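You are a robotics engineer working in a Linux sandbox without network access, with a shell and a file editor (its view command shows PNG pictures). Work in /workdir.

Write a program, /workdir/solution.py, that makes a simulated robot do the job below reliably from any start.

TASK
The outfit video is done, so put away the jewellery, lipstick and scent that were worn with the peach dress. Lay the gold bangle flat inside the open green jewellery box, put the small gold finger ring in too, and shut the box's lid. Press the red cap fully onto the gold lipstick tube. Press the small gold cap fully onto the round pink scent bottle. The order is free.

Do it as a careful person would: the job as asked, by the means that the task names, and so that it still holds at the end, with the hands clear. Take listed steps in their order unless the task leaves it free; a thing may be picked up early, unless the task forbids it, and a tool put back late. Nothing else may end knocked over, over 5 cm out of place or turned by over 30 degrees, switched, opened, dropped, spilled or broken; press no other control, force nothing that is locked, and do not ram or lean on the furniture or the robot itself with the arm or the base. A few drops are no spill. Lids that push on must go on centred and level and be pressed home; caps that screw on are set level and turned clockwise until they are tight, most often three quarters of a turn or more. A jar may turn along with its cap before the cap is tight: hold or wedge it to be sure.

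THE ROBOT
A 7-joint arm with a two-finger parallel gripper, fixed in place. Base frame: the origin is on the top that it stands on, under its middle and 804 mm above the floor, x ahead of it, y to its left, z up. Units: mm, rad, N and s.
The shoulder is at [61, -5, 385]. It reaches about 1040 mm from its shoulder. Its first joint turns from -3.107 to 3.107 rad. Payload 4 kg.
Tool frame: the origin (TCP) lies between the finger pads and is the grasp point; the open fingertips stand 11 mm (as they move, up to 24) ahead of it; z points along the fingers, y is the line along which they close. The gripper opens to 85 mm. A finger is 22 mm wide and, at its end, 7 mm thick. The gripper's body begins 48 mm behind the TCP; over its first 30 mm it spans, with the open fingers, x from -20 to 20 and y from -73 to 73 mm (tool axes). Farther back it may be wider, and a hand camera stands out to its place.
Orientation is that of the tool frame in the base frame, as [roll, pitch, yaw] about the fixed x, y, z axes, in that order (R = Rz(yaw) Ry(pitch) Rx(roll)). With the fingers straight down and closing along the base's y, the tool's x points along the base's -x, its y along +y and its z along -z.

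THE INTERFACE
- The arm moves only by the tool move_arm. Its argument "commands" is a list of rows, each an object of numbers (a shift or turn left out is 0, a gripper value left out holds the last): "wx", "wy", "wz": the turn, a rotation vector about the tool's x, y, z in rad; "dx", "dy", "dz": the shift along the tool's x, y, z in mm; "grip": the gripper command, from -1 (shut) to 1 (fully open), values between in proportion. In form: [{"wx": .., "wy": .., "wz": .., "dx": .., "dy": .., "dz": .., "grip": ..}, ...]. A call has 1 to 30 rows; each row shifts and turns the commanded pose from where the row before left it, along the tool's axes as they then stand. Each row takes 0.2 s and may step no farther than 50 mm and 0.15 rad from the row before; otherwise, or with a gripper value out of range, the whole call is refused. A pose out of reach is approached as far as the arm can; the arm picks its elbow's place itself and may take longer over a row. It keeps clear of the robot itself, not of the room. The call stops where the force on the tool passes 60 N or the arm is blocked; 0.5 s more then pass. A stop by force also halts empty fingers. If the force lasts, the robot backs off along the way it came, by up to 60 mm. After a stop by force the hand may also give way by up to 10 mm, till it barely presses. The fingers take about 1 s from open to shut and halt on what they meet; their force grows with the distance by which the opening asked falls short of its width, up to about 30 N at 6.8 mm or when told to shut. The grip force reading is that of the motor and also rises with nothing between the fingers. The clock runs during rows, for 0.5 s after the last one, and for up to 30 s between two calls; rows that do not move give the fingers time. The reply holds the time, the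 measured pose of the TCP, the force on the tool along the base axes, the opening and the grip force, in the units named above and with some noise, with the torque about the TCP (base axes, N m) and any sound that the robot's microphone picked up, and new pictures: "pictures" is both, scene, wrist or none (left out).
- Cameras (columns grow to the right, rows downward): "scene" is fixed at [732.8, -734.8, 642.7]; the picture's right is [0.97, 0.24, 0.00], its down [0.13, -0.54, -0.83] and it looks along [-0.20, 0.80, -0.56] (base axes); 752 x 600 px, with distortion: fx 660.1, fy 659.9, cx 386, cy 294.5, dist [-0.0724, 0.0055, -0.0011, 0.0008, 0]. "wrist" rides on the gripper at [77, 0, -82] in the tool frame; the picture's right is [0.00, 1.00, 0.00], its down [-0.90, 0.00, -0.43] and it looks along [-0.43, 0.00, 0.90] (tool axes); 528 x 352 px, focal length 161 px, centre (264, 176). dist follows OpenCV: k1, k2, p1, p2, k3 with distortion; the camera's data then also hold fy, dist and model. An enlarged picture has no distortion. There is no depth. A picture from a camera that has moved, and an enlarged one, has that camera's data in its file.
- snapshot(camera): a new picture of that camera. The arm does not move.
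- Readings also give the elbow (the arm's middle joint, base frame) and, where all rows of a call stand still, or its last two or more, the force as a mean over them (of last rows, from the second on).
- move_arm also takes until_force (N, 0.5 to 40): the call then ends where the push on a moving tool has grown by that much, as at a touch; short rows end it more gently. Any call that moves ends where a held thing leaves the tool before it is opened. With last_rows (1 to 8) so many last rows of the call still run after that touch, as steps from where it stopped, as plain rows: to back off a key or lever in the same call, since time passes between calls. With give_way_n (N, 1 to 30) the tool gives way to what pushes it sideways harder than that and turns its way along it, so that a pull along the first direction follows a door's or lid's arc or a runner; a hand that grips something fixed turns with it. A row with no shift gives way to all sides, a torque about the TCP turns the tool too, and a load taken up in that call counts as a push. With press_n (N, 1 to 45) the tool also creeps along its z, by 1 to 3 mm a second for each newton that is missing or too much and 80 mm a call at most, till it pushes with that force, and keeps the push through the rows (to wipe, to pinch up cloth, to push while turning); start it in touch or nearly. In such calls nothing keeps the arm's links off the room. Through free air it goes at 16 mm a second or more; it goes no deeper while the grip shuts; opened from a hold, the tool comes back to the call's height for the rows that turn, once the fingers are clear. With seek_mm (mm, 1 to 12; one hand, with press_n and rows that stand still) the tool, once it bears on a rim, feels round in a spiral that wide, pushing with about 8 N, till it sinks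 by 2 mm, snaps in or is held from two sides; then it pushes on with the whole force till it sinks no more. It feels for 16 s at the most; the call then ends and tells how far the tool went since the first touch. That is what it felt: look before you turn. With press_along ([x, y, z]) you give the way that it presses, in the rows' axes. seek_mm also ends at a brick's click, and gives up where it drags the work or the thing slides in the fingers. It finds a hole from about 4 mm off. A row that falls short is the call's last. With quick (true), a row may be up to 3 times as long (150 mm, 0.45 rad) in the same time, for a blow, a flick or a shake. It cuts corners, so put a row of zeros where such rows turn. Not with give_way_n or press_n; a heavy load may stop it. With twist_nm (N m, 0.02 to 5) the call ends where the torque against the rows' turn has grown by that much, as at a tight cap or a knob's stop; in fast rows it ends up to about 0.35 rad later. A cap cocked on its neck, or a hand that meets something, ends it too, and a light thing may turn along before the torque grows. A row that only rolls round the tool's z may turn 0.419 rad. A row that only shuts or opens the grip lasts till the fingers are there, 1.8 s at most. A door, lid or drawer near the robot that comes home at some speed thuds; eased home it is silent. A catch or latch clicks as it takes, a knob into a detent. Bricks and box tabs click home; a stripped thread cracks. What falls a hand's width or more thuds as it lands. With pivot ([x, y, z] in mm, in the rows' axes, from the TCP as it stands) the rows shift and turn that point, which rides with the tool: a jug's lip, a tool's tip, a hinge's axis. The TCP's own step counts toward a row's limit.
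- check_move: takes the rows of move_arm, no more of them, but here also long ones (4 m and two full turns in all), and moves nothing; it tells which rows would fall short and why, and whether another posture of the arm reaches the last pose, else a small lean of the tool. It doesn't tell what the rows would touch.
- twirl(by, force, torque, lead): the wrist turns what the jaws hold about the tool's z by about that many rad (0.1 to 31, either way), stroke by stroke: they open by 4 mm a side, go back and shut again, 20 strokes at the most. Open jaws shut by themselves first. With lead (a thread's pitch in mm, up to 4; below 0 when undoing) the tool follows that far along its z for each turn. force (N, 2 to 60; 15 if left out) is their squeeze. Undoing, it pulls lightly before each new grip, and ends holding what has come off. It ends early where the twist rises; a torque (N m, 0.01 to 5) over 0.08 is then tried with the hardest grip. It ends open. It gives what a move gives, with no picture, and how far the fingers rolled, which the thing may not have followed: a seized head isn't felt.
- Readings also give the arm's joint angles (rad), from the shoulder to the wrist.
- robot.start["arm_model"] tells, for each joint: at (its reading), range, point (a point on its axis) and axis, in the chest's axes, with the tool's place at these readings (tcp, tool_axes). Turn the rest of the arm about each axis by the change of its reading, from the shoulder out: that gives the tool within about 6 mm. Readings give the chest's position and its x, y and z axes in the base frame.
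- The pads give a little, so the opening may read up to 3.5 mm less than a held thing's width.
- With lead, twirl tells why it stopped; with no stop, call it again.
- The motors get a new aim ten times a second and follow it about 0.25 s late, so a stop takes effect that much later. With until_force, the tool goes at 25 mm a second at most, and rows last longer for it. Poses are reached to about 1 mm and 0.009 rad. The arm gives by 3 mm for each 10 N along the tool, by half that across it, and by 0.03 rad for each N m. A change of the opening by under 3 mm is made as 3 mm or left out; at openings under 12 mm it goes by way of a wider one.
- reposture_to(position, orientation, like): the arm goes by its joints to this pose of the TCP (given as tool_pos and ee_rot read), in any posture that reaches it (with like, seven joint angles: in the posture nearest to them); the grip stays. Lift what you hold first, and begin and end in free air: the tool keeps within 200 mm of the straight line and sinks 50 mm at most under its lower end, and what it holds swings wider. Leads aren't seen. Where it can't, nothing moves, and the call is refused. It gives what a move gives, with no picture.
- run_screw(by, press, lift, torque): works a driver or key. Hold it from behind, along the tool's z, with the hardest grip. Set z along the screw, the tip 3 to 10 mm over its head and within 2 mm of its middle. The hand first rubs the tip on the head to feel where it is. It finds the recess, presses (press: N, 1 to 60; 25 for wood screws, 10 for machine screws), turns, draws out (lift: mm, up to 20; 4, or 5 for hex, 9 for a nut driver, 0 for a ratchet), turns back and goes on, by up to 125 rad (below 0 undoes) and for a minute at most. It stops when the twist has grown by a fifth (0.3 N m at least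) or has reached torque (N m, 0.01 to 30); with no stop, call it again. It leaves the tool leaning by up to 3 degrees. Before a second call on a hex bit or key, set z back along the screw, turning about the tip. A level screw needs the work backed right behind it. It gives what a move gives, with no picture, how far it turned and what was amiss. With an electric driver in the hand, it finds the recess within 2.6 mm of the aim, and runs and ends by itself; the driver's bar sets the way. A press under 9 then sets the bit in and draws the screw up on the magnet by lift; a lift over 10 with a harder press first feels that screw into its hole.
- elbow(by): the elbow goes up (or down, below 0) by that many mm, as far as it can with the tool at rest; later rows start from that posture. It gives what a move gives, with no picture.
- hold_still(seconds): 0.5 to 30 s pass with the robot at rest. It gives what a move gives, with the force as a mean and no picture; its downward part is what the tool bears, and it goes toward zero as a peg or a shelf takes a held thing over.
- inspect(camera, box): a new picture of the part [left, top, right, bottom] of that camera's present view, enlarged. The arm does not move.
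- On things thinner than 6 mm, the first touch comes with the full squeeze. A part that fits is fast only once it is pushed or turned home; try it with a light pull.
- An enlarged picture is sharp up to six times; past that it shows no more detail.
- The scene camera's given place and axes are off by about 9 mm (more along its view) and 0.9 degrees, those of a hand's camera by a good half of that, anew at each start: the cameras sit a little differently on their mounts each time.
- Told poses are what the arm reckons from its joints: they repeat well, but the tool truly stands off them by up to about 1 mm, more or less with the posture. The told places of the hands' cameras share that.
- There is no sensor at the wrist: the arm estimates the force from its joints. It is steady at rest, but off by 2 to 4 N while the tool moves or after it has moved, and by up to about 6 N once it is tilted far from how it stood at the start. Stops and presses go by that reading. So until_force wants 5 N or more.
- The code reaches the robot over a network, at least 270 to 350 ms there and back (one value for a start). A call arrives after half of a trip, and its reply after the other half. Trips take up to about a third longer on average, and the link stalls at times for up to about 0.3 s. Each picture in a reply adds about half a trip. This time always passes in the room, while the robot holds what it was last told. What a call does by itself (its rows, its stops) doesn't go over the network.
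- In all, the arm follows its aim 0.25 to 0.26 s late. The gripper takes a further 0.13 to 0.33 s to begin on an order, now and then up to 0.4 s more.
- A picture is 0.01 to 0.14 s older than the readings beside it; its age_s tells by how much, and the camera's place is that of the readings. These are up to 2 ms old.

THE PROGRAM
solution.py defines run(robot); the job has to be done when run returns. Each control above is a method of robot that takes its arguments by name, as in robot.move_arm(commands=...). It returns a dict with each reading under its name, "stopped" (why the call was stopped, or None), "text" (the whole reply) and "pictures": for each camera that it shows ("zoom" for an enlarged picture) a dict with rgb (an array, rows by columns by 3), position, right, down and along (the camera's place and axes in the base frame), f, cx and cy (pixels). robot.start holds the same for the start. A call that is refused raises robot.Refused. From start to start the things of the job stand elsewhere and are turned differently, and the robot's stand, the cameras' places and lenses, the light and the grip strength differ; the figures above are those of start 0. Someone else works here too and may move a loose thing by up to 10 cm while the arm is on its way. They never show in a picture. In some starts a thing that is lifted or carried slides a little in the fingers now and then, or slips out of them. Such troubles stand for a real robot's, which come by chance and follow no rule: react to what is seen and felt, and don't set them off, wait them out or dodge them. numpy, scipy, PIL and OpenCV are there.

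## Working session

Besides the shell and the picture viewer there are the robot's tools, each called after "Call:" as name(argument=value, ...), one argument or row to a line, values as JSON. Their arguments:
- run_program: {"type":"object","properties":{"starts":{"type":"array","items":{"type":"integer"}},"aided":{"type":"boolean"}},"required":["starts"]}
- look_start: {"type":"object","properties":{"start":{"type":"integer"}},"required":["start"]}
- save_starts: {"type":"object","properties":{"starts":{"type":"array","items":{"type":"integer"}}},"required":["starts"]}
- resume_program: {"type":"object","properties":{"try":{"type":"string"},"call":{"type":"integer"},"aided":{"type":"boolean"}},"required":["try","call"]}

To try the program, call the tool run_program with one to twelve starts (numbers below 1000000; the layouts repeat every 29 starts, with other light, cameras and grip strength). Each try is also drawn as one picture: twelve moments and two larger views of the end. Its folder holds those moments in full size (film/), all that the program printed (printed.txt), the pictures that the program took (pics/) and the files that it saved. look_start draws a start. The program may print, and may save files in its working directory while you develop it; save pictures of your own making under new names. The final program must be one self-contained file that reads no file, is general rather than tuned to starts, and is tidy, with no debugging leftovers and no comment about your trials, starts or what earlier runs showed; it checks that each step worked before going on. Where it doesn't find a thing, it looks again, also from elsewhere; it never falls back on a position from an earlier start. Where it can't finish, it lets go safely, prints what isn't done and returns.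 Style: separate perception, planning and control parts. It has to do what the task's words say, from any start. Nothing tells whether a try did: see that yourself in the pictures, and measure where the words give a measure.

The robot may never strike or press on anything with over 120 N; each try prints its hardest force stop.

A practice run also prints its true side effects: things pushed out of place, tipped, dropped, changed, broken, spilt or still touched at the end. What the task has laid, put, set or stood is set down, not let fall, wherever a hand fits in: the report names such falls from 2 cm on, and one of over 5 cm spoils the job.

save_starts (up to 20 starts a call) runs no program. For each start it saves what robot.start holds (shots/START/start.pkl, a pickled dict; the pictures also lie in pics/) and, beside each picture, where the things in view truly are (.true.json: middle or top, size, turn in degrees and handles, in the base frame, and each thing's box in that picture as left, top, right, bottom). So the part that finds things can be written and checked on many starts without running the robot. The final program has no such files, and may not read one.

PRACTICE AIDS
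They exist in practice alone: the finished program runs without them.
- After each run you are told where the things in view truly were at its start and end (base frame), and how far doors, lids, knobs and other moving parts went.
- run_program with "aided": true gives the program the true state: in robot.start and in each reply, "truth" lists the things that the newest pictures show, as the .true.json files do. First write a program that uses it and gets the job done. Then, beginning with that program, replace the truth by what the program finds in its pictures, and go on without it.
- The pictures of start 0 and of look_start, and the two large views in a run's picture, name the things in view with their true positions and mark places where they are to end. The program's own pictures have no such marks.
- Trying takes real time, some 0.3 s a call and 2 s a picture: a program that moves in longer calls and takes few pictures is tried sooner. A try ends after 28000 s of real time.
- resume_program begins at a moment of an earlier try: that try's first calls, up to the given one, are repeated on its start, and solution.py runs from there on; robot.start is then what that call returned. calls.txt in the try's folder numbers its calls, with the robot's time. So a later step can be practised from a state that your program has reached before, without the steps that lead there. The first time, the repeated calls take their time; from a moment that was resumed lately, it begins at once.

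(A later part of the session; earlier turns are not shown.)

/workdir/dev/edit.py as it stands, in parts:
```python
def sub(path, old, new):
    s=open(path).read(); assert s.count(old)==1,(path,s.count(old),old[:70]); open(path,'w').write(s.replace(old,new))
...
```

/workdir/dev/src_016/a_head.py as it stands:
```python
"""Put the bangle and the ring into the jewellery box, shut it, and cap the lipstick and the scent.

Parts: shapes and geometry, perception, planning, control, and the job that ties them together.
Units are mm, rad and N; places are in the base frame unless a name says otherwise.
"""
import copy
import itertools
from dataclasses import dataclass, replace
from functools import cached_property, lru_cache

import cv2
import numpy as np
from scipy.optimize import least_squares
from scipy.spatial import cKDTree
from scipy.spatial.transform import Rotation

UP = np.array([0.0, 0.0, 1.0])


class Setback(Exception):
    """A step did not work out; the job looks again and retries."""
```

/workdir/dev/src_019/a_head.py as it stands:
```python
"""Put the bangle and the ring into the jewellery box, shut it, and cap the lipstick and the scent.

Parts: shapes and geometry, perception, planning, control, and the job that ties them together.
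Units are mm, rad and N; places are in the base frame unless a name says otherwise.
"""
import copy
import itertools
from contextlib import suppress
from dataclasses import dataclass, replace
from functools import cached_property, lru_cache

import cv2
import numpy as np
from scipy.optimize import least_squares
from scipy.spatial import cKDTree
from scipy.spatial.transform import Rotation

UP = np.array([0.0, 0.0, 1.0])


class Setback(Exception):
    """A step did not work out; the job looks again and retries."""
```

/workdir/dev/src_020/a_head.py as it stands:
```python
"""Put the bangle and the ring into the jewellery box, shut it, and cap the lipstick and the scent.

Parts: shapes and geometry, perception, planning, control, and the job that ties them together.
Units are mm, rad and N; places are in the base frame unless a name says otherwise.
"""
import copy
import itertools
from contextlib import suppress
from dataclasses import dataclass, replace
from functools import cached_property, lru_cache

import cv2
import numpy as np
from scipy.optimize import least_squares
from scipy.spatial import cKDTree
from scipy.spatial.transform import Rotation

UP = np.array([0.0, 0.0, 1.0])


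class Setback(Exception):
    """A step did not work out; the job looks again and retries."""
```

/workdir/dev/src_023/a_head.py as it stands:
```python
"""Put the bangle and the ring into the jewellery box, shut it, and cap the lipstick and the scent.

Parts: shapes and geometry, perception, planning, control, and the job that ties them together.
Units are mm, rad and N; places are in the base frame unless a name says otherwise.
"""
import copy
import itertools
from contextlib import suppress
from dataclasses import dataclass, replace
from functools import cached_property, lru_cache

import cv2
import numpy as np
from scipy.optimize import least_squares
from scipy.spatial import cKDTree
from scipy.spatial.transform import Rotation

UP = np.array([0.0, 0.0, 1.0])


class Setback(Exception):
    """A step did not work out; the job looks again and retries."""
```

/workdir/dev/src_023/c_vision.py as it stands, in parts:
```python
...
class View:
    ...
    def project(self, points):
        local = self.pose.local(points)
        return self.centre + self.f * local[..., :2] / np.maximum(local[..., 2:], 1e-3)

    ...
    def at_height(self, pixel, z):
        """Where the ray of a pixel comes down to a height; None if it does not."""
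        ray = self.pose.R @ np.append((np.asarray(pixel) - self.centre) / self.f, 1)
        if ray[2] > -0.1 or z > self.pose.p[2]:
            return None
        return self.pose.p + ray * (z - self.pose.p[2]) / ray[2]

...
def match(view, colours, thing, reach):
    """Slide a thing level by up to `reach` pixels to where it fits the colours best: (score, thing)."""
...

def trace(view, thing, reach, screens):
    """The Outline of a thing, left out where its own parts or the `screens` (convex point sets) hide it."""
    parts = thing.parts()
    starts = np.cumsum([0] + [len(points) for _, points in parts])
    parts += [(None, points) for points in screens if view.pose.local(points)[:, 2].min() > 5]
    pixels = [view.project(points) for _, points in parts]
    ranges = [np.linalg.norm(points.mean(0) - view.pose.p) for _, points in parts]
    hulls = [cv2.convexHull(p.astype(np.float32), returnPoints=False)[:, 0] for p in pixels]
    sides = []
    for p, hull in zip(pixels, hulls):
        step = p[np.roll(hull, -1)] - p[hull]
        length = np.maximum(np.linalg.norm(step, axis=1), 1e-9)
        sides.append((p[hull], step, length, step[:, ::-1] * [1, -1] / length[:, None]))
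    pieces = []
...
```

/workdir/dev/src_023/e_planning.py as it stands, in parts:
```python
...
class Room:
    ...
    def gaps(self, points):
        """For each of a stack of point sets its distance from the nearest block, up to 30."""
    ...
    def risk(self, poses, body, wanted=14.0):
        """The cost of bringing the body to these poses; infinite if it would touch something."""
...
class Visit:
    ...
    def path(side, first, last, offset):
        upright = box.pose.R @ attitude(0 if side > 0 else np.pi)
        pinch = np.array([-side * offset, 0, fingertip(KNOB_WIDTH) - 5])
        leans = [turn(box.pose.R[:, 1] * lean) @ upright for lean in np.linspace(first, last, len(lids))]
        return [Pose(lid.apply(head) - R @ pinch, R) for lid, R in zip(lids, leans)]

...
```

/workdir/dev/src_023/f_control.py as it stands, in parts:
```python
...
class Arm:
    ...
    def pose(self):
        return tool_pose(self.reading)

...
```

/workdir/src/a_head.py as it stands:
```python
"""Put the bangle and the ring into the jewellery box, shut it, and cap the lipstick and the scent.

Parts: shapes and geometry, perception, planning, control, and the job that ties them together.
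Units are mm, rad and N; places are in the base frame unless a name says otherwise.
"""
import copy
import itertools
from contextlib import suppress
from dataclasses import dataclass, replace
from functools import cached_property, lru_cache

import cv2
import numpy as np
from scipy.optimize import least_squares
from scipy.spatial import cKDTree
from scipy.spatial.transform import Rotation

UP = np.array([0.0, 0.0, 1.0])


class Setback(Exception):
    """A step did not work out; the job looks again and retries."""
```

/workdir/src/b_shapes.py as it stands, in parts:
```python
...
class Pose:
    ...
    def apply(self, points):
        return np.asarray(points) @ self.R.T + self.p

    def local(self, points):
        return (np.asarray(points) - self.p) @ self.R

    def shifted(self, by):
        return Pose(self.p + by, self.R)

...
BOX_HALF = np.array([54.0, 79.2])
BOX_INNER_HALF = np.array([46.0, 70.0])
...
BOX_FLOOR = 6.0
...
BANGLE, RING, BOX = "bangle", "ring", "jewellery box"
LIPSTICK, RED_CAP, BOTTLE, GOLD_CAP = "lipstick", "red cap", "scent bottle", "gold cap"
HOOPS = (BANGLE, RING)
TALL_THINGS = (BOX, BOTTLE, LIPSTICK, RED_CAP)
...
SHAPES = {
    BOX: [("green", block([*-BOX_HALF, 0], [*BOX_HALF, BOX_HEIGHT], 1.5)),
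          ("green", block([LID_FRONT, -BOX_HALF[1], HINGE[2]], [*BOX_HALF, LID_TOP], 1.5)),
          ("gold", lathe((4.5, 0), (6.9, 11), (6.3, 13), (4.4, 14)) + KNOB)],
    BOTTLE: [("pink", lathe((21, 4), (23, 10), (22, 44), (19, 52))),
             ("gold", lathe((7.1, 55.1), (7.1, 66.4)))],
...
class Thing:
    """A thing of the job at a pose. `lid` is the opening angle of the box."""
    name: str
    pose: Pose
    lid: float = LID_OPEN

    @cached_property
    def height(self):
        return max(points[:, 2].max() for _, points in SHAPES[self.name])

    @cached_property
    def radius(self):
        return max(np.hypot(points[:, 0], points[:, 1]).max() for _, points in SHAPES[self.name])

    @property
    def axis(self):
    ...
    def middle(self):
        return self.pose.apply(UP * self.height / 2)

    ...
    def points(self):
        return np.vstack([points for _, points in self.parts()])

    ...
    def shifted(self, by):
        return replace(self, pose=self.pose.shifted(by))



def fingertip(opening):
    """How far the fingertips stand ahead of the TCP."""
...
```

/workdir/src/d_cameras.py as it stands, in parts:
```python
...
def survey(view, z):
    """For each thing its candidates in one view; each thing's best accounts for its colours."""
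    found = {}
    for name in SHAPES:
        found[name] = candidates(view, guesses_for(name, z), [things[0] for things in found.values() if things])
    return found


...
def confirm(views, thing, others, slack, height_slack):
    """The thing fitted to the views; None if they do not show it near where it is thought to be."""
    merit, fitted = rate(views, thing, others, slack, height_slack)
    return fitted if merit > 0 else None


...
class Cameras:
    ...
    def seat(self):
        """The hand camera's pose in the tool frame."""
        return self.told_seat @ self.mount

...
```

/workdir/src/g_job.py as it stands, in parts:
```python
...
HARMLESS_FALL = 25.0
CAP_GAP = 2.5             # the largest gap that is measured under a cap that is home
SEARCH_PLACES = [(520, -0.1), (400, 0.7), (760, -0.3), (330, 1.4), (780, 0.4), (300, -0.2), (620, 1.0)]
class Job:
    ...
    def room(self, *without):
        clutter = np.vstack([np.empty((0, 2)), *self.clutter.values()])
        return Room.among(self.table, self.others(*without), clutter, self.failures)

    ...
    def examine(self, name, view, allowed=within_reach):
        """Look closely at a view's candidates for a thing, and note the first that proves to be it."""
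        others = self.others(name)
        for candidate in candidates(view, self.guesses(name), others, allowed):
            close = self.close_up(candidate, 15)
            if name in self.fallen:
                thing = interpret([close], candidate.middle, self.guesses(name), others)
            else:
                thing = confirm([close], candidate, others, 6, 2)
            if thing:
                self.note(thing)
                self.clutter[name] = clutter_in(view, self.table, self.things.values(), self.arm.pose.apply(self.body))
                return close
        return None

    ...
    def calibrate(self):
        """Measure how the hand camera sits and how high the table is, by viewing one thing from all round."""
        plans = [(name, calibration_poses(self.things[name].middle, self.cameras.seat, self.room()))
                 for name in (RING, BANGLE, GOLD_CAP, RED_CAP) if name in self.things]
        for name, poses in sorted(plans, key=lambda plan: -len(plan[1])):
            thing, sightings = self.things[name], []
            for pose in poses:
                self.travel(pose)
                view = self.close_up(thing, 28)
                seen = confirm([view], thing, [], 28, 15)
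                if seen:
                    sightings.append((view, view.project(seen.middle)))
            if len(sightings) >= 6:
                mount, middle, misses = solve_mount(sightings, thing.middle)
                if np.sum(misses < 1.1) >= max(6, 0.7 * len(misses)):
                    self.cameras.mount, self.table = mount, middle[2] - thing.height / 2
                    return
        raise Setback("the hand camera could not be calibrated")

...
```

```bash
cd /workdir && cat src/e_planning.py
```

```text
# ======================================================================================
# Planning
# ======================================================================================

SHOULDER = np.array([60.0, 0.0, 385.0])
UPPER_ARM, FOREARM, WRIST_TO_TCP = 420.8, 314.4, 309.5
STAND = [(ORIGIN, np.array([-135.0, -140.0, -10.0]), np.array([130.0, 265.0, 102.0])),
         (ORIGIN, np.array([-70.0, -70.0, 0.0]), np.array([125.0, 70.0, 450.0])),
         (ORIGIN, np.array([-115.0, 135.0, 0.0]), np.array([-15.0, 235.0, 1200.0]))]
EASY_DISTANCE = 480.0     # from the arm's axis; there the hand can turn and lean every way
CLUTTER_HEIGHT = 80.0     # what else lies about on the table is taken to be lower than this
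DRAWING_OPENING = 14      # a ring that is drawn along nestles in this gap between the fingertips
SPINS = np.radians(np.arange(0, 360, 15))


def attitude(heading, tilt=0.0):
    """Fingers down with the camera toward `heading`, then leaned so that they point that way by `tilt`."""
    return turn(UP * heading) @ turn([0, -tilt, 0]) @ np.diag([1.0, -1.0, -1.0])


def heading_of(R):
    return np.arctan2(R[0, 1], -R[1, 1])


def azimuth(point):
    return np.arctan2(point[1] - SHOULDER[1], point[0] - SHOULDER[0])


def table_place(distance, angle, z):
    """The place at a distance and an azimuth from the arm's upright axis."""
    return SHOULDER * [1, 1, 0] + distance * bearing(angle) + UP * z


def wrist_of(pose):
    return pose.p - WRIST_TO_TCP * pose.R[:, 2]


def elbow_of(pose):
    """About where the arm puts its elbow: up, and leaning the way that the hand leans."""
    reach = wrist_of(pose) - SHOULDER
    along = 0.5 + (UPPER_ARM ** 2 - FOREARM ** 2) / (2 * reach @ reach)
    out = 0.7 * UP - pose.R[:, 2]
    out -= reach * (out @ reach) / (reach @ reach)
    return SHOULDER + along * reach + out * np.sqrt(max(0, UPPER_ARM ** 2 - along ** 2 * (reach @ reach)) / (out @ out))


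def twist_of(pose):
    """How far the hand is turned from having its camera on the side away from the robot."""
    return wrap(heading_of(pose.R) - azimuth(wrist_of(pose)))


def stretch(pose):
    """How near the arm is to its limits of reach at a pose: 0 when at ease, infinite beyond them."""
    wrist = wrist_of(pose)
    span, out = np.linalg.norm(wrist - SHOULDER), flat_distance(wrist, SHOULDER)
    if not 260 < span < 722 or out < 200:
        return np.inf
    slope = np.arctan2(wrist[2] - SHOULDER[2], out) - np.arccos((FOREARM ** 2 + span ** 2 - UPPER_ARM ** 2) / (2 * FOREARM * span))
    along, under = (pose.R[:, 2] @ (bearing(azimuth(wrist)) * np.cos(a) + UP * np.sin(a)) for a in (slope, slope - np.pi / 2))
    if along < np.cos(1.9):
        return np.inf
    # A wrist that straightens may flip over, and so may the shoulder under a wrist that comes near its axis.
    flipping = 2.5 * max(0, 0.45 - under) + (max(0, 260 - out) / 40) ** 2
    return (max(0, span - 660) / 45) ** 2 + (max(0, 300 - span) / 30) ** 2 + flipping


def strain(pose):
    """The cost of working at a pose."""
    twist = abs(twist_of(pose))
    return stretch(pose) + 0.15 * twist ** 2 + 4 * max(0, twist - 2.55) if twist < 2.88 else np.inf


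class Room:
    """What the hand has to keep clear of: the table, blocks that stand for things, and unknown clutter.

    It also keeps the hand from the poses in `failures`, so that a second try goes another way.
    """

    def __init__(self, table, blocks, clutter=(), failures=(), places=()):
        self.table, self.failures = table, failures
        self.blocks = [(frame @ level((low + high) / 2), (high - low) / 2) for frame, low, high in blocks]
        self.clutter = cKDTree(clutter) if len(clutter) else None
        self.azimuths = [azimuth(place) for place in places]

    @classmethod
    def among(cls, table, things, clutter=(), failures=()):
        blocks = [part for thing in things for part in thing.blocks()]
        return cls(table, STAND + blocks, clutter, failures, [thing.middle for thing in things])

    def sway(self, pose):
        """The cost of an elbow that swings out beside all the things, to where walls and shelves may be."""
        elbow, known = elbow_of(pose), [azimuth(pose.p), *self.azimuths]
        beyond = np.clip(max(min(known) - azimuth(elbow), azimuth(elbow) - max(known)), 0, np.pi / 2)
        return (max(0, flat_distance(elbow, SHOULDER) * np.sin(beyond) - 40) / 35) ** 2

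    def gaps(self, points):
        """For each of a stack of point sets its distance from the nearest block, up to 30."""
        cloud = points.reshape(-1, 3)
        low, high, gaps = cloud.min(0), cloud.max(0), np.full(len(cloud), 30.0)
        for frame, half in self.blocks:
            extent = np.abs(frame.R) @ half + 30
            if np.all((frame.p + extent > low) & (frame.p - extent < high)):
                near = np.flatnonzero(cloud[:, 2] < frame.p[2] + extent[2])
                beyond = np.abs(frame.local(cloud[near])) - half
                x, y, z = beyond.T
                outside = np.sqrt(np.maximum(x, 0) ** 2 + np.maximum(y, 0) ** 2 + np.maximum(z, 0) ** 2)
                gaps[near] = np.minimum(gaps[near], outside)
        return gaps.reshape(points.shape[:-1]).min(-1)

    def risk(self, poses, body, wanted=14.0):
        """The cost of bringing the body to these poses; infinite if it would touch something."""
        first = poses[0].apply(body)
        if first[:, 2].min() < self.table - 1.5 or self.gaps(first) < 1.0:
            return np.inf
        gap = self.gaps(np.array([pose.apply(body) for pose in poses])).min()
        if gap < 1.0:
            return np.inf
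        low = first[first[:, 2] < self.table + CLUTTER_HEIGHT]
        crowding = 0.0
        if self.clutter is not None and len(low):
            crowding = np.mean(np.clip(1 - self.clutter.query(low[:, :2])[0] / 25, 0, 1) ** 2)
        headroom = first[body[:, 2] < -50, 2].min() - self.table
        repeats = sum(max(0, 1 - np.linalg.norm(failure.p - poses[0].p) / 100 - angle_between(failure.R, poses[0].R) / 0.6)
                      for failure in self.failures)
        tightness = max(0, 1 - gap / wanted) ** 2 + max(0, 1 - headroom / 35) ** 2
        return 4 * tightness + 8 * crowding + repeats + self.sway(poses[0])


def cheapest(options, surcharge):
    """Of (cost, option) pairs the one whose cost and surcharge are least: (total, option)."""
    best = (np.inf, None)
    for cost, option in sorted(options, key=lambda pair: pair[0]):
        if cost >= best[0]:
            break
        total = cost + surcharge(option)
        if total < best[0]:
            best = (total, option)
    return best


def between(start, goal, step):
    """Poses along the straight way from one pose to another, without the first."""
    swing = Rotation.from_matrix(goal.R @ start.R.T).as_rotvec()
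    count = max(1, int(np.ceil(max(np.linalg.norm(goal.p - start.p) / step, np.linalg.norm(swing) / 0.13))))
    return [Pose(start.p + share * (goal.p - start.p), turn(share * swing) @ start.R)
            for share in np.arange(1, count + 1) / count]


def sweep(start, twist, goal, way, turning, leaning):
    """Poses that take the hand round the robot by the places in `way`; `turning` and `leaning` time its turns."""
    def lean(pose):
        return attitude(heading_of(pose.R)).T @ pose.R

    def heading(pose, twist):
        return twist + wrap(azimuth(wrist_of(pose)) - azimuth(pose.p))

    stops = [start.p, *way, goal.p]
    marks = np.cumsum([0] + [flat_distance(a, b) + 1 for a, b in zip(stops, stops[1:])])
    distances, angles = [flat_distance(stop, SHOULDER) for stop in stops], [azimuth(stop) for stop in stops]
    first, last = heading(start, twist), heading(goal, twist_of(goal))
    swing = Rotation.from_matrix(lean(start).T @ lean(goal)).as_rotvec()
    count = int(np.hypot(marks[-1], goal.p[2] - start.p[2]) / 30 + (abs(last - first) + np.linalg.norm(swing)) / 0.13) + 1
    poses = []
    for share in np.arange(1, count + 1) / count:
        distance, angle = (np.interp(share * marks[-1], marks, values) for values in (distances, angles))
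        turned, leaned = (np.interp(share, timing, (0, 1)) for timing in (turning, leaning))
        R = attitude(angle + first + turned * (last - first)) @ lean(start) @ turn(leaned * swing)
        poses.append(Pose(table_place(distance, angle, start.p[2] + share * (goal.p[2] - start.p[2])), R))
    return poses


def outside(box, points):
    """How far each point lies beside the box, seen from above."""
    return np.linalg.norm(np.maximum(np.abs(box.pose.local(points)[..., :2]) - BOX_HALF, 0), axis=-1)


def ways_round(box, start, goal, room):
    """(cost, places passed) of the best ways round the box; they stay among the things, so over the table."""
    among = cv2.convexHull(np.float32([start, goal, *(frame.p for frame, _ in room.blocks)])[:, :2].copy())
    ways = [[]]
    for margin in (45, 80, 120):
        corners = box.pose.apply(np.array([(1, 1, 0), (1, -1, 0), (-1, -1, 0), (-1, 1, 0)]) * [*BOX_HALF + margin, 0])
        ways += [[corners[(first + step * k) % 4] for k in range(count)]
                 for first in range(4) for step, count in ((1, 1), (1, 2), (-1, 2))]
    options = []
    for way in ways:
        stops = [start, *way, goal]
        if not way or outside(box, np.linspace(stops[:-1], stops[1:], 12)).min() > 0:
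            extra = sum(map(flat_distance, stops, stops[1:])) - flat_distance(start, goal)
            astray = max(-cv2.pointPolygonTest(among, stop[:2].tolist(), True) for stop in stops)
            options.append((extra / 200 + max(0, astray - 40) / 30, way))
    return sorted(options, key=lambda pair: pair[0])[:7]


def plan_route(start, twist, goal, body, room, shun=None):
    """A way up from `start`, across above the clutter, and down to `goal`, as low as is safe: (cost, poses).

    It goes round the box `shun` rather than over it, so that nothing can fall into that from a height.
    """
    def raised(pose, height, slanted):
        rise = max(0.0, room.table + height - pose.apply(body)[:, 2].min())
        return pose.shifted(rise * (pose.R[:, 2] / min(pose.R[2, 2], -0.5) if slanted else UP))

    def build(height, slanted, *manner):
        top, far = raised(start, height, slanted), raised(goal, height, slanted)
        return between(start, top, 15), sweep(top, twist, far, *manner), between(far, goal, 15)

    def surcharge(option):
        up, across, down = build(*option)
        effort = max(stretch(pose) for pose in across + down) + min(max(stretch(pose) for pose in up), 3.0)
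        if effort == np.inf:
            return np.inf
        points = np.array([pose.apply(body) for pose in up + across + down])
        gaps = room.gaps(points)
        wanted = np.concatenate([np.full(len(up), ends[0]), np.full(len(across), 20), np.full(len(down), ends[1])])
        if np.any(gaps < np.minimum(1.0, wanted - 0.5)):
            return np.inf
        sag = max(0.0, room.table + CLUTTER_HEIGHT - points[len(up):len(up) + len(across), :, 2].min())
        sway = max(0, max(map(room.sway, across[::2])) - max(room.sway(start), room.sway(goal)))
        cost = 0.2 * effort + sway + sag / 5 + np.max(np.minimum(wanted, 20) - gaps).clip(0) / 3
        if shun:
            margins = outside(shun, points[:, body[:, 2] > 15].mean(1))
            cost += max(0, min(30, margins[0], margins[-1]) - margins.min()) / 4
        return cost

    ends = room.gaps(np.array([start.apply(body), goal.apply(body)]))
    ways = ways_round(shun, start.p, goal.p, room) if shun else [(0, [])]
    ways.append((3, [table_place(EASY_DISTANCE, (azimuth(start.p) + azimuth(goal.p)) / 2, 0)]))
    timings = [(0, 1), (0, 0.4), (0.6, 1)]
    options = [(extra + rise / (45 if shun else 80) + 0.2 * slanted + 0.15 * (turning != (0, 1)) + 0.15 * (leaning != (0, 1)),
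                (CLUTTER_HEIGHT + 6 + rise, slanted, way, turning, leaning))
               for rise, slanted, (extra, way), turning, leaning
               in itertools.product((0, 30, 65, 110, 160), (False, True), ways, timings, timings)]
    cost, option = cheapest(options, surcharge)
    if option is None:
        return cost, None
    up, across, down = build(*option)
    return cost, [up[-1], *across, down[-1]]


def plan_views(point, distance, shifts, seat, body, room, like=None, slant=0.38, avoid=()):
    """Poses, `shifts` apart sideways, from which the hand camera sees a point past the fingers.

    They keep to the orientation `like`, or else look at about `slant` from the vertical; and they keep
    the camera away from the places in `avoid`.
    """
    sight = turn([0, -0.2, 0]) @ UP
    attitudes = [attitude(azimuth(point) + spin, tilt) for spin in SPINS[::2] for tilt in np.radians(np.arange(-30, 61, 10))]
    options = []
    for R in attitudes + ([] if like is None else [like]):
        ray = R @ sight
        for extra in (0, 30, 60, 100):
            eye = point - (distance + extra) * ray
            poses = [Pose(eye + shift * R[:, 1] - R @ seat.p, R) for shift in shifts]
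            off = abs(np.arccos(-ray[2]) - slant) * 3 + 0.5 * abs(twist_of(poses[0])) if like is None else angle_between(R, like) * 3
            stale = sum(max(0, 4 - np.linalg.norm(eye - place) / 40) for place in avoid)
            options.append((max(map(strain, poses)) + off + stale + extra / 60, poses))

    def surcharge(poses):
        if min(pose.apply(body)[:, 2].min() for pose in poses) < room.table + CLUTTER_HEIGHT + 5:
            return np.inf
        lines = np.array([np.linspace(point + UP * 25, pose.apply(seat.p), 40) for pose in poses])
        return room.risk(poses, body, 30) + max(0, 15 - room.gaps(lines).min()) / 4

    _, poses = cheapest(options, surcharge)
    if poses is None:
        raise Setback("there is no place to look from")
    return poses


def calibration_poses(point, seat, room):
    """Poses that show a point to the hand camera from many sides and in many parts of its picture."""
    poses = []
    for twist, tilt, seen_at in [(-1.7, 0, (10, 0, 200)), (-1.7, 0, (40, 0, 330)), (0, 0, (40, 0, 330)),
                                 (1.7, 0, (40, 0, 330)), (1.7, 0, (10, 0, 200)), (0, 0, (10, 0, 190)),
                                 (0, 0, (110, 90, 200)), (0, 0, (110, -90, 200)), (0, 0.45, (0, 0, 220)),
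                                 (0, -0.25, (110, 0, 190)), (-0.9, 0.3, (60, 0, 230)), (0.9, 0.3, (60, 0, 230))]:
        R = attitude(azimuth(point) + twist, tilt)
        for rise in (0, 50):
            pose = Pose(point - R @ seen_at + UP * rise, R)
            line = np.linspace(point + UP * 25, pose.apply(seat.p), 40)
            if strain(pose) + room.risk([pose], hand_points(30), 30) < 4 and room.gaps(line) > 10:
                poses.append(pose)
                break
    return poses


@dataclass(frozen=True)
class Hold:
    """How a thing is gripped."""
    width: float          # between the pads
    opening: float        # to go round the thing
    height: float         # of the pads' lowest corner above the thing's foot
    sides: tuple          # how far beside the thing's middle the grip may lie
    tilts: tuple          # in degrees
    tilt_cost: float
    slides: tuple = ()    # how far off the pads' middle an upright grip may also lie


HOLDS = {BANGLE: Hold(5.6, 22, 0.2, (-32.2, 32.2), (0, 8, -8, 16, -16, 24, 32), 10.0),
         RING: Hold(24.4, 38, 0.2, (0,), (0, 4, -4, 8, -8, 12, -12, 16, -16, 20, -20, 26), 35.0, (-6, 6)),
         RED_CAP: Hold(19.2, 35, 13.0, (0,), tuple(range(-20, 71, 5)), 1.5),
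         GOLD_CAP: Hold(21.0, 37, 5.0, (0,), tuple(range(-20, 71, 5)), 1.5)}


def low_corner(tilt, opening):
    """The point between the fingertips' lowest corners, in the frame of a tool that leans by `tilt`."""
    return np.array([-PAD_HALF if tilt >= 0 else PAD_HALF, 0, fingertip(opening)])


def grips_for(name):
    """(cost, pose of the tool in the thing's frame) for each way to hold a thing."""
    hold, grips = HOLDS[name], []
    for tilt, side in itertools.product(np.radians(hold.tilts), hold.sides):
        R, corner = attitude(0, tilt), low_corner(tilt, hold.width)
        # A leaning pad reaches low only near its corner, so the thing is taken nearer to that.
        if name in SOCKETS:
            ahead = PAD_HALF * np.cos(2 * tilt)
        else:
            ahead = min(PAD_HALF, 0.19 * Thing(name, ORIGIN).height / max(abs(np.tan(tilt)), 1e-3))
        grip = Pose(np.array([np.sign(corner[0]) * ahead, side, hold.height]) - R @ corner, R)
        grips.append((hold.tilt_cost * abs(tilt), grip))
        grips += [(abs(slide) / 4, grip.shifted([slide, 0, 0])) for slide in hold.slides if tilt == 0]
    return grips


@dataclass(frozen=True)
class Visit:
    """A pose at which the hand works, and the one above it from which it comes and to which it returns."""
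    pose: Pose
    hover: Pose

    def shifted(self, by):
        return Visit(self.pose.shifted(by), self.hover.shifted(by))

    def shaft(self):
        """Poses on the way out, and on past the hover."""
        return [self.pose.shifted(share * (self.hover.p - self.pose.p)) for share in (0, 0.2, 0.4, 0.6, 0.8, 1, 1.4, 1.8)]


def plan_visit(spots, grip, body, room, rise, slanted=False, entry=None):
    """The best Visit that has the tool at `grip` on a round thing at one of the (cost, pose) spots: (cost, visit).

    The hand leaves straight up or, if `slanted`, also along its fingers. It is best if the hand can also
    stand at the offset `entry` from the hover.
    """
    options = []
    for (cost, spot), spun in itertools.product(spots, [level(np.zeros(3), spin) @ grip for spin in SPINS]):
        pose = spot @ spun
        if pose.R[2, 2] < -0.25:
            for extra, way in [(0, UP), (0.1, -pose.R[:, 2])][:1 + slanted]:
                visit = Visit(pose, pose.shifted(way * rise))
                effort = max(strain(pose), strain(visit.hover)) + 5 * abs(pose.R[2, 1])
                entering = 0 if entry is None else 0.5 * min(strain(visit.hover.shifted(entry)), 4)
                options.append((cost + extra + effort + entering, visit))
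    return cheapest(options, lambda visit: room.risk(visit.shaft(), body))


def gripping_body(name):
    """Points of the hand that goes round a thing and closes on it."""
    shut = hand_points(round(HOLDS[name].width))
    return np.vstack([hand_points(HOLDS[name].opening), shut[shut[:, 2] > 0]])


def carried_body(name, grip):
    """Points of the hand, opened enough to let go, and of the thing that it holds at `grip`."""
    return np.vstack([hand_points(release_opening(name)), grip.local(Thing(name, ORIGIN).points()[::3])])


def release_opening(name):
    return max(15, round(HOLDS[name].width + 8))


def plan_placing(name, grip, origin, spots, room):
    """The best Visit that puts a thing, held at `grip` and brought from `origin`, at one of the spots: (cost, visit)."""
    if name in SOCKETS:
        return plan_visit(spots, grip, carried_body(name, grip), room, 22 + SOCKETS[name].rim - SOCKETS[name].home)
    spot = spots[0][1]
    entry = 140 * np.sign(spot.local(origin)[1]) * spot.R[:, 1]
    return plan_visit(spots, grip, carried_body(name, grip), room, BOX_HEIGHT - BOX_FLOOR + 4, entry=entry)


def plan_transfer(thing, room, spots, room_at_spots):
    """The Visits that pick a thing up and, in the same grip, put it at one of the spots; None if there are none."""
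    visits = {}

    def surcharge(grip):
        body = gripping_body(thing.name)
        cost, pick = plan_visit([(0, thing.pose)], grip, body, room, thing.height + 15, slanted=True)
        more, put = plan_placing(thing.name, grip, thing.middle, spots, room_at_spots) if pick else (0, None)
        visits[id(grip)] = pick, put
        return cost + more

    _, grip = cheapest(grips_for(thing.name), surcharge)
    return grip and visits[id(grip)]


def plan_drawing(ring, room):
    """How leaning fingers draw a ring to where upright ones can take it: the Visit just beyond it, and the way.

    Both are None if that is not needed, or not possible.
    """
    upright = [(cost, grip) for cost, grip in grips_for(RING) if grip.R[2, 2] < -np.cos(0.1)]
    body, core = hand_points(DRAWING_OPENING), ring.middle + lathe((ring.radius - 4, 0))

    @lru_cache(maxsize=None)
    def unease(spin, distance):
        spot = ring.pose.shifted(distance * bearing(spin))
        return min(plan_visit([(cost, spot)], grip, gripping_body(RING), room, 19)[0] for cost, grip in upright)

    def surcharge(option):
        visit, spin, distance = option
        way = distance * bearing(spin)
        if room.gaps(np.linspace(core, core + way, 20)).min() < 0.5:
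            return np.inf
        cost = room.risk([*visit.shaft(), visit.pose.shifted(way / 2), visit.pose.shifted(way)], body)
        if cost == np.inf:
            return cost
        # The table's edge counts among the clutter.
        margin = room.clutter.query(np.linspace(ring.middle, ring.middle + way, 7)[2:, :2])[0].min() if room.clutter else np.inf
        return cost + max(0, 35 - margin) / 3 + unease(spin, distance)

    options = []
    for tilt, spin, distance in itertools.product(np.radians((16, -16, 28, -28, 40, -40, 52, -52)), SPINS, (20, 30, 45, 65, 90)):
        R = attitude(spin + np.pi * (tilt > 0), tilt)
        pose = Pose(ring.pose.p - (ring.radius + 4) * bearing(spin) - R @ low_corner(tilt, DRAWING_OPENING), R)
        cost = distance / 20 + abs(tilt) + strain(pose) + strain(pose.shifted(distance * bearing(spin)))
        options.append((cost, (Visit(pose, pose.shifted(-25 * R[:, 2])), spin, distance)))
    cost, best = cheapest(options, surcharge) if unease(0, 0) > 6 else (np.inf, None)
    return (best[0], best[2] * bearing(best[1])) if cost < unease(0, 0) else (None, None)


def plan_pushing(cap, room):
    """The Visit at which the shut fingertips bear on the top of a cap."""
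    visits = []
    for tilt in np.radians(np.arange(0, 61, 10)):
        R = attitude(0, tilt)
        grip = Pose(UP * cap.height - R @ [-PAD_HALF * (tilt > 0), 0, fingertip(0)], R)
        cost, visit = plan_visit([(0, cap.pose)], grip, hand_points(0), room, 20)
        visits.append((cost + 3 * tilt, visit))
    _, visit = min(visits, key=lambda pair: pair[0])
    if visit is None:
        raise Setback(f"the hand cannot get onto the {cap.name}")
    return visit


def gate_offsets(hover, body, box):
    """Level shifts that take the fingertips and what they hold from over the box to beside it, away from the lid."""
    tips = hover.apply(body[body[:, 2] > 15])
    ways = [box.pose.R @ bearing(angle) for angle in np.radians(np.arange(80, 281, 20))]
    return [way * next(d for d in range(0, 400, 5) if outside(box, tips + d * way).min() > 12) for way in ways]


def plan_lookout(hover, offsets, start, wish, body, room):
    """A pose at one of the offsets from a hover, from which the hand can come in; `wish` gives a pose's further cost."""
    def surcharge(pose):
        cost = room.risk([pose, pose.shifted(UP * 30)], body) + room.risk(between(pose, hover, 10), body, 4)
        return cost + wish(pose) if cost < np.inf else cost

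    poses = [hover.shifted(offset) for offset in offsets]
    options = [(strain(pose) + (flat_distance(pose.p, hover.p) + flat_distance(pose.p, start.p)) / 200, pose) for pose in poses]
    return cheapest(options, surcharge)[1] or hover


def plan_righting(cap, room, spots, steps=3):
    """The next move that brings a fallen cap toward standing on its mouth: (cost, (pick, put)).

    One grip turns it by a quarter at the most, or only takes it to where the arm has the room for that.
    """
    hold = HOLDS[cap.name]
    body, fingers = hand_points(hold.opening), hand_points(round(hold.width))

    def visit(pose):
        return Visit(pose, pose.shifted(UP * 35))

    def effort(pose):
        return max(strain(pose), strain(visit(pose).hover))

    def moves(tilt):
        """The pick at this lean, and the ways to put the cap down again."""
        picks = []
        for heading in headings:
            R = attitude(heading, tilt)
            pose = Pose(cap.middle - R[:, 2] * (fingertip(hold.width) - 5), R)
            pose = pose.shifted(UP * max(0, room.table + 1.5 - pose.apply(fingers)[:, 2].min()))
            picks.append((effort(pose) + 0.5 * abs(tilt), pose))
        cost, pick = cheapest(picks, lambda pose: room.risk(visit(pose).shaft(), body))
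        if pick is None:
            return
        held = replace(cap, pose=pick.inverse() @ cap.pose)
        for lean, spot, heading in itertools.product((tilt - np.pi / 2, tilt, tilt + np.pi / 2), spots, SPINS[::2]):
            R = attitude(heading, lean)
            upward = round((R @ held.axis)[2])
            if -0.6 < lean < 1.1 and upward >= max(cap.axis[2] - 0.1, 2 - steps):
                pose = Pose(spot - R @ held.middle, R)
                lowest = pose.apply(np.vstack([fingers, held.points()]))[:, 2].min()
                pose = pose.shifted(UP * (room.table - lowest))
                way = flat_distance(spot, cap.middle) / 200
                yield cost + effort(pose) + way + 4 * (1 - upward), (pick, pose, replace(cap, pose=pose @ held.pose))

    def surcharge(move):
        _, put, laid = move
        cost = room.risk(visit(put).shaft(), body)
        if laid.axis[2] < 0.7 and cost < np.inf:
            cost += plan_righting(laid, room, [laid.middle], 1 - round(laid.axis[2]))[0] / 2
        return cost

    # A cap that is as long as it is wide can also be taken by its ends.
    quarters = (0, 1, 2, 3) if abs(cap.height - hold.width) < 2 else (0, 2)
    headings = SPINS if abs(cap.axis[2]) > 0.7 else np.arctan2(cap.axis[1], cap.axis[0]) + np.pi / 2 * np.array(quarters)
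    options = [move for tilt in np.radians((-33, 0, 20, 40, 57)) for move in moves(tilt)]
    cost, move = cheapest(options, surcharge)
    return cost, move and (visit(move[0]), visit(move[1]))


def floor_spots(box, other=None):
    """(cost, pose) of places on the box's floor; best in the middle, or round or within the `other` hoop."""
    if other is None:
        options = [(abs(x) / 40 + abs(y) / 25, x, y) for x in (-4, 0) for y in range(-21, 22, 7)]
    else:
        centre = np.clip(box.pose.local(other.middle)[:2], (-8, -20), (4, 20))
        options = [(np.hypot(x, y) / 4, *(centre + (x, y))) for x in (-8, -4, 0) for y in (-8, -4, 0, 4, 8)]
    return [(cost, box.pose @ level((x, y, BOX_FLOOR))) for cost, x, y in options]


def lies_in(thing, box):
    """Whether a hoop lies on the box's floor, and flat if it is the bangle."""
    points = box.pose.local(thing.points())
    top = BOX_FLOOR + (13 if thing.name == BANGLE else 30)
    return bool(np.all(np.abs(points[:, :2]) < BOX_INNER_HALF + 2) and points[:, 2].max() < top)


def plan_closing(box, room):
    """Poses that take the lid from open to shut by its knob; the first is the one above the knob."""
    head = KNOB + UP * 10.5
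    lids = [replace(box, lid=angle).lid_pose for angle in np.linspace(box.lid, 0, 21)]
    slab = Room(0, [(ORIGIN, *box.blocks()[-2][1:])])

    def path(side, first, last, offset):
        upright = box.pose.R @ attitude(0 if side > 0 else np.pi)
        pinch = np.array([-side * offset, 0, fingertip(KNOB_WIDTH) - 5])
        leans = [turn(box.pose.R[:, 1] * lean) @ upright for lean in np.linspace(first, last, len(lids))]
        return [Pose(lid.apply(head) - R @ pinch, R) for lid, R in zip(lids, leans)]

    def surcharge(poses):
        fingers = np.array([lid.local(pose.apply(hand_points(KNOB_WIDTH))) for lid, pose in zip(lids, poses)])
        gap = slab.gaps(fingers).min()
        return np.inf if gap < 0.5 else max(0, 2.5 - gap) + room.risk(poses[::2], hand_points(KNOB_WIDTH + 16))

    options = []
    for side, first, last, offset in itertools.product((1, -1), (0.45, 0.3, 0.15, 0.07, 0), (0, -0.15, -0.3, 0.15), (5, 7)):
        poses = path(side, min(first, box.lid), last, offset)
        options.append((max(map(strain, poses[::4])) + 2 * abs(last) - first + 0.3 * (side < 0) + offset / 5, poses))
    _, poses = cheapest(options, surcharge)
    if poses is None:
        raise Setback("the hand cannot follow the lid")
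    return [poses[0].shifted(-45 * poses[0].R[:, 2]), *poses]
```

```bash
cd /workdir && python - <<'E'
import glob,re,collections,numpy as np
S=collections.defaultdict(list); M=[]
for f in sorted(glob.glob('runs/02[0-4]_start*/log.txt')+glob.glob('runs/01[5-9]_start*/log.txt')):
    L=open(f).read().split('\n'); last=None
    for l in L:
        if l.startswith('> calibrate'): pass
        m=re.match(r'mount \[(.*?)\] \[(.*?)\] \[(.*?)\]',l)
        if m: M.append((f.split('/')[1],*map(float,m[1].split()),*map(float,m[2].split()),float(m[3].split()[2]))); break
        m=re.match(r'\s+#(\d+) detect (.*?) \[\((.*?),',l)
        if m and int(m[1])>4: last=(m[2],float(m[3]),int(m[1]))
        m=re.match(r'\s+#(\d+) fit (.*?) 1 sup (\S+)',l)
        if m and last and last[0]==m[2] and int(m[1])==last[2]+1: S[m[2]].append((last[1],float(m[3]),f.split('/')[1]))
for k,v in S.items():
    a=np.array([x[:2] for x in v]); print(k,len(v),'score',np.percentile(a[:,0],[0,5,25,50,100]).round(2),'sup',np.percentile(a[:,1],[0,5,25,50,100]).round(2), sorted((x[1],x[2]) for x in v)[:4])
a=np.array([m[1:] for m in M]); print(a.std(0).round(2),a.min(0),a.max(0)); print(sorted((m[3],m[0]) for m in M)[:6],sorted((m[3],m[0]) for m in M)[-6:])
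E
```

```text
jewellery box 53 score [0.61 0.72 0.75 0.81 0.88] sup [0.49 0.62 0.72 0.8  1.  ] [(0.49, '024_start110'), (0.59, '021_start26'), (0.6, '021_start23'), (0.64, '019_start10')]
scent bottle 53 score [0.41 0.48 0.53 0.57 0.66] sup [0.72 0.84 0.97 0.98 0.99] [(0.72, '021_start9'), (0.77, '023_start44'), (0.82, '024_start109'), (0.86, '023_start55')]
lipstick 53 score [0.54 0.62 0.64 0.68 0.78] sup [0.75 0.9  0.94 0.95 0.98] [(0.75, '024_start110'), (0.86, '023_start37'), (0.89, '024_start102'), (0.9, '023_start30')]
red cap 53 score [0.54 0.56 0.61 0.66 0.81] sup [0.52 0.88 0.94 0.96 1.  ] [(0.52, '024_start110'), (0.86, '024_start108'), (0.87, '021_start21'), (0.89, '023_start56')]
bangle 53 score [0.59 0.69 0.75 0.8  0.91] sup [0.88 0.9  0.91 0.92 0.95] [(0.88, '021_start9'), (0.89, '024_start109'), (0.9, '021_start25'), (0.9, '023_start44')]
gold cap 57 score [0.4  0.81 0.86 0.87 0.97] sup [0.46 0.48 0.98 0.99 1.  ] [(0.46, '024_start110'), (0.46, '024_start110'), (0.48, '024_start110'), (0.48, '024_start110')]
ring 59 score [0.33 0.46 0.68 0.74 0.89] sup [0.   0.21 0.98 0.99 1.  ] [(0.0, '024_start110'), (0.0, '024_start110'), (0.0, '024_start110'), (0.23, '024_start110')]
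[2.95 3.22 4.86 0.26 0.38 0.31 2.36] [ -6.45  -9.35 -14.29  -0.62  -0.83  -0.85 -12.32] [ 9.12  7.89 12.76  0.78  0.98  0.62  3.  ]
[(-14.29, '024_start110'), (-10.63, '023_start56'), (-9.2, '024_start106'), (-7.42, '021_start26'), (-7.14, '017_start20'), (-7.07, '016_start20')] [(5.18, '023_start33'), (5.47, '020_start17'), (5.64, '024_start107'), (5.7, '019_start10'), (5.79, '023_start55'), (12.76, '021_start9')]
```

```bash
cd /workdir && ls dev; ls runs/024_start110/pics | head -12; cat runs/024_start110/pics/$(ls runs/024_start110/pics | grep json | sed -n 12p); cat src/f_control.py
```

```text
base.py
brief.sh
build.sh
cal1.py
cal2.py
crops.py
data.py
dbg15.py
debug.py
det1.py
dims.py
dims2.py
draw1.py
edit.py
elb1.py
elb2.py
exp_drop.py
exp_head.py
exp_hold.py
exp_tilt.py
geo.py
inhand2.py
lay.py
lib.py
m0.jpg
m1.jpg
m2.jpg
m3.jpg
m4.jpg
map1.py
mont.py
mont2.py
mounts.pkl
plan1.py
plan2.py
shelf.py
src_016
src_019
src_020
src_023
summ.py
sup.py
t.jpg
t2.jpg
tile.py
tilt1.py
v1.py
v2.py
watch1.py
000_scene.json
000_scene.png
000_wrist.json
000_wrist.png
001_zoom.json
001_zoom.png
002_zoom.json
002_zoom.png
003_zoom.json
003_zoom.png
004_zoom.json
004_zoom.png
{"position": [552.6, 348.7, 349.2], "right": [0.5757, -0.8176, 0.0051], "down": [-0.6677, -0.4666, 0.5801], "along": [-0.4719, -0.3374, -0.8146], "f": 958.8, "cx": 246.1, "cy": 375.9, "age_s": 0.022}# ======================================================================================
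# Control
# ======================================================================================

TOUCH = 7.0               # the least push that the arm's force reading tells from its own errors
SEATING_PRESS = 12.0      # on a cap that has snapped
PRESS_LIMIT = 38.0


class Arm:
    """Moves the tool. Every move is reckoned from the pose last measured."""

    def __init__(self, robot):
        self.robot = robot
        self.reading = robot.start

    @property
    def pose(self):
        return tool_pose(self.reading)

    @property
    def twist(self):
        """The hand's twist, counted past a half turn the way that the wrist is wound."""
        joints = self.reading["joint angles"]
        wound = joints[4] + joints[6]
        twist = twist_of(self.pose)
        return twist - 2 * np.pi * np.sign(twist) if abs(twist) > 2 and twist * wound < 0 else twist

    @property
    def opening(self):
        return self.reading["grip_width"]

    @property
    def push(self):
        """The force with which things push the tool up."""
        return self.reading["ft_force"][2]

    @property
    def sound(self):
        return str(self.reading.get("heard") or "")

    def follow(self, poses, step=45.0, **options):
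        """Go through the poses in turn; tells why the arm stopped early, or None."""
        rows, last = [], self.pose
        for pose in poses:
            for point in between(last, pose, step):
                shift, swing = last.local(point.p), Rotation.from_matrix(last.R.T @ point.R).as_rotvec()
                rows.append(dict(zip(("dx", "dy", "dz", "wx", "wy", "wz"), map(float, (*shift, *swing)))))
                last = point
        for first in range(0, len(rows), 30):
            self.reading = self.robot.move_arm(commands=rows[first:first + 30], **options)
            if self.reading["stopped"]:
                return self.reading["stopped"]
        return None

    def go(self, poses, step=45.0):
        """Go through poses in free air."""
        stopped = self.follow(poses, step)
        if not stopped and 3 < np.linalg.norm(self.pose.p - poses[-1].p) < 40:
            stopped = self.follow(poses[-1:], step)
        if stopped:
            raise Setback(f"the arm {stopped}")
        if np.linalg.norm(self.pose.p - poses[-1].p) > 12:
            raise Setback("the arm fell short")

    def rise(self, by):
        if by > 0.5:
            self.follow([self.pose.shifted(UP * by)], 20)

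    def settle(self, goal, tolerance, tries=5):
        """Correct the tool's place until it is level with the goal to within the tolerance."""
        for _ in range(tries):
            if flat_distance(self.pose.p, goal.p) < tolerance and abs(self.pose.p[2] - goal.p[2]) < 1.2 \
                    and angle_between(self.pose.R, goal.R) < 0.012:
                break
            self.go([goal])

    def feel(self, goal, step=5.0):
        """Go toward a pose until something is touched; tells whether it was."""
        return self.follow([goal], step, until_force=TOUCH) is not None

    def unwind(self):
        """Go high up and into the posture that the planning takes for granted: elbow up, wrist not flipped."""
        joints = self.reading["joint angles"]
        if abs(joints[2]) < 0.5 and abs(joints[4]) < 0.7 and joints[5] > 0:
            return
        self.follow([self.pose.shifted(UP * max(0, 340 - self.pose.p[2]))])
        angle = float(np.clip(azimuth(self.pose.p), -0.4, 1.3))
        with suppress(self.robot.Refused):
            self.reading = self.robot.reposture_to(position=table_place(EASY_DISTANCE, angle, 360).tolist(), orientation=[np.pi, 0.0, angle],
                                                   like=[angle, 0.45, 0.0, 1.45, 0.0, 1.25, 0.0])

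    def grip(self, opening):
        self.reading = self.robot.move_arm(commands=[{"grip": float(np.clip(opening / 42.5 - 1, -1, 1))}])

    def step_down(self, line, depth):
        """Move the aim down by `depth`, and sideways back onto the upright line through a pose."""
        pose = self.pose
        shift = np.append(np.clip(line.p[:2] - pose.p[:2], -1.5, 1.5), -depth)
        return self.follow([Pose(pose.p + shift, line.R)])

    def press(self, line, rim, home):
        """Push down along an upright line; `rim` and `home` are the tool's heights with the cap at those places.

        Tells how it ended: "home" at a snap, "rim" where the cap caught on the rim, or "stuck".
        """
        idle, outcome = self.push, "stuck"
        for _ in range(50):
            z, force = self.pose.p[2], self.push - idle
            if "snap" in self.sound:
                outcome = "home"
            if force > TOUCH and z > rim - 3:
                return "rim"
            if force > (SEATING_PRESS if outcome == "home" else PRESS_LIMIT) or z < home - 5:
                break
            if self.step_down(line, 1.6 if z > rim - 3 or z < home + 4 else 3.0):
                break
        self.rise(0.3 * max(0, self.push - idle - 3))
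        return outcome
```

```bash
cd /workdir && cp -r src dev/src_024 && cat dev/edit.py && python - <<'E'
import sys; sys.path.insert(0,'dev')
from edit import *
sub('src/a_head.py','from scipy.spatial import cKDTree','from scipy.spatial import ConvexHull, cKDTree')
sub(V,'''def trace(view, thing, reach, screens):''','''def may_hide(screen, points, view):
    """Whether a convex point set may stand between the camera and any of the points."""
    faces = ConvexHull(screen).equations
    eye, nearest = faces[:, :3] @ view.pose.p + faces[:, 3], (points @ faces[:, :3].T + faces[:, 3]).min(0)
    return view.pose.local(screen)[:, 2].min() > 5 and not np.any((eye > 0) & (nearest > -5))


def trace(view, thing, reach, screens):''')
sub(V,'''    parts += [(None, points) for points in screens if view.pose.local(points)[:, 2].min() > 5]
''','''    parts += [(None, screen) for screen in screens if may_hide(screen, thing.points(), view)]
''')
sub(V,'''    @cached_property
    def tints(self):''','''    def slid(self, thing, z):
        """A thing moved along the line of sight until its middle is at a height."""
        return thing.shifted(self.at_height(self.project(thing.middle), z) - thing.middle)

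    @cached_property
    def tints(self):''')
sub(P,'''    points = box.pose.local(thing.points())
    top = BOX_FLOOR + (13 if thing.name == BANGLE else 30)
    return bool(np.all(np.abs(points[:, :2]) < BOX_INNER_HALF + 2) and points[:, 2].max() < top)
''','''    is_between_walls = np.all(np.abs(box.pose.local(thing.middle)[:2]) < (BOX_INNER_HALF + BOX_HALF) / 2)
    top = box.pose.local(thing.points())[:, 2].max() - BOX_FLOOR
    return bool(is_between_walls and top < (13 if thing.name == BANGLE else 30))
''')
sub(P,'''        lines = np.array([np.linspace(point + UP * 25, pose.apply(seat.p), 40) for pose in poses])
        return room.risk(poses, body, 30) + max(0, 15 - room.gaps(lines).min()) / 4
''','''        lines = np.linspace(point, [pose.apply(seat.p) for pose in poses], 40)[5:]
        wanted = np.minimum(15, np.linalg.norm(lines[:, 0] - point, axis=1) / 4)
        return room.risk(poses, body, 30) + max(0, np.max(wanted - room.gaps(lines))) / 2
''')
sub(J,'''            else:
                thing = confirm([close], candidate, others, 6, 2)
            if thing:
''','''            else:
                thing = confirm([close], candidate, others, 6, DEPTH_SLACK)
                thing = thing and close.slid(thing, candidate.middle[2])
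            if thing:
''')
sub(J,'''confirm([view], thing, [], 28, 15)''','''confirm([view], thing, [], 28, DEPTH_SLACK)''')
sub(J,'''                if np.sum(misses < 1.1) >= max(6, 0.7 * len(misses)):
                    self.cameras.mount, self.table = mount, middle[2] - thing.height / 2
''','''                table = middle[2] - thing.height / 2
                if np.sum(misses < 1.1) >= max(6, 0.7 * len(misses)) and abs(table) < 12:
                    self.cameras.mount, self.table = mount, table
''')
sub(J,'''        for name in SHAPES:
            try:
                views[name]''','''        for name in (*TALL_THINGS, *HOOPS, GOLD_CAP):    # last the cap, which has the outline of the ring
            try:
                views[name]''')
sub(J,'''CAP_GAP = 2.5 ''','''DEPTH_SLACK = 15.0        # how far the hand camera may sit off along its view
CAP_GAP = 2.5 ''')
sub(B,'''pose.shifted(by))



def fingertip''','''pose.shifted(by))


def fingertip''')
E
dev/build.sh; cat dev/lib.py | head -40
```

```text
def sub(path, old, new):
    s=open(path).read(); assert s.count(old)==1,(path,s.count(old),old[:70]); open(path,'w').write(s.replace(old,new))
def cut(path, start, end, new=''):
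    s=open(path).read(); assert s.count(start)==1,(path,s.count(start),start); a=s.index(start); b=s.index(end,a+1) if end else len(s); open(path,'w').write(s[:a]+new+s[b:])
B,V,C,P,F,J=['src/%s.py'%n for n in ('b_shapes','c_vision','d_cameras','e_planning','f_control','g_job')]
2085 solution.py
import sys,glob; sys.path.insert(0,'/workdir/dev')
exec(''.join(open(f).read() for f in sorted(glob.glob('/workdir/src/[a-z]_*.py'))))
from data import *
TN={BANGLE:'bangle',RING:'ring',BOX:'jewellery box',LIPSTICK:'red lipstick',RED_CAP:'red lipstick cap',BOTTLE:'rose scent bottle',GOLD_CAP:'rose scent cap'}
def true_thing(T,n,z0):
    t=T[TN[n]]; return Thing(n,Pose(np.array([*t['centre'][:2],z0],float),turn([0,0,np.radians(t['yaw']) if n==BOX else 0])))
def remounted(camera, mount): return camera @ Pose(mount[:3], turn(mount[3:]))
def overlay(view,things,zoom=1):
    im=cv2.resize(view.rgb,None,fx=zoom,fy=zoom,interpolation=cv2.INTER_CUBIC)
    for t in things:
        o=trace(view,t,2.5,())
        if not o: continue
        px=view.project(t.points()); pts=px[o.ends[:,0]]*(1-o.along[:,None])+px[o.ends[:,1]]*o.along[:,None]
        for p,s in zip(pts,o.seen): cv2.circle(im,tuple(np.round(((p+.5)*zoom-.5)*16).astype(int)),8,(0,255,0) if s else (0,0,255),-1,cv2.LINE_AA,4)
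    return im[:,:,::-1].copy()
```

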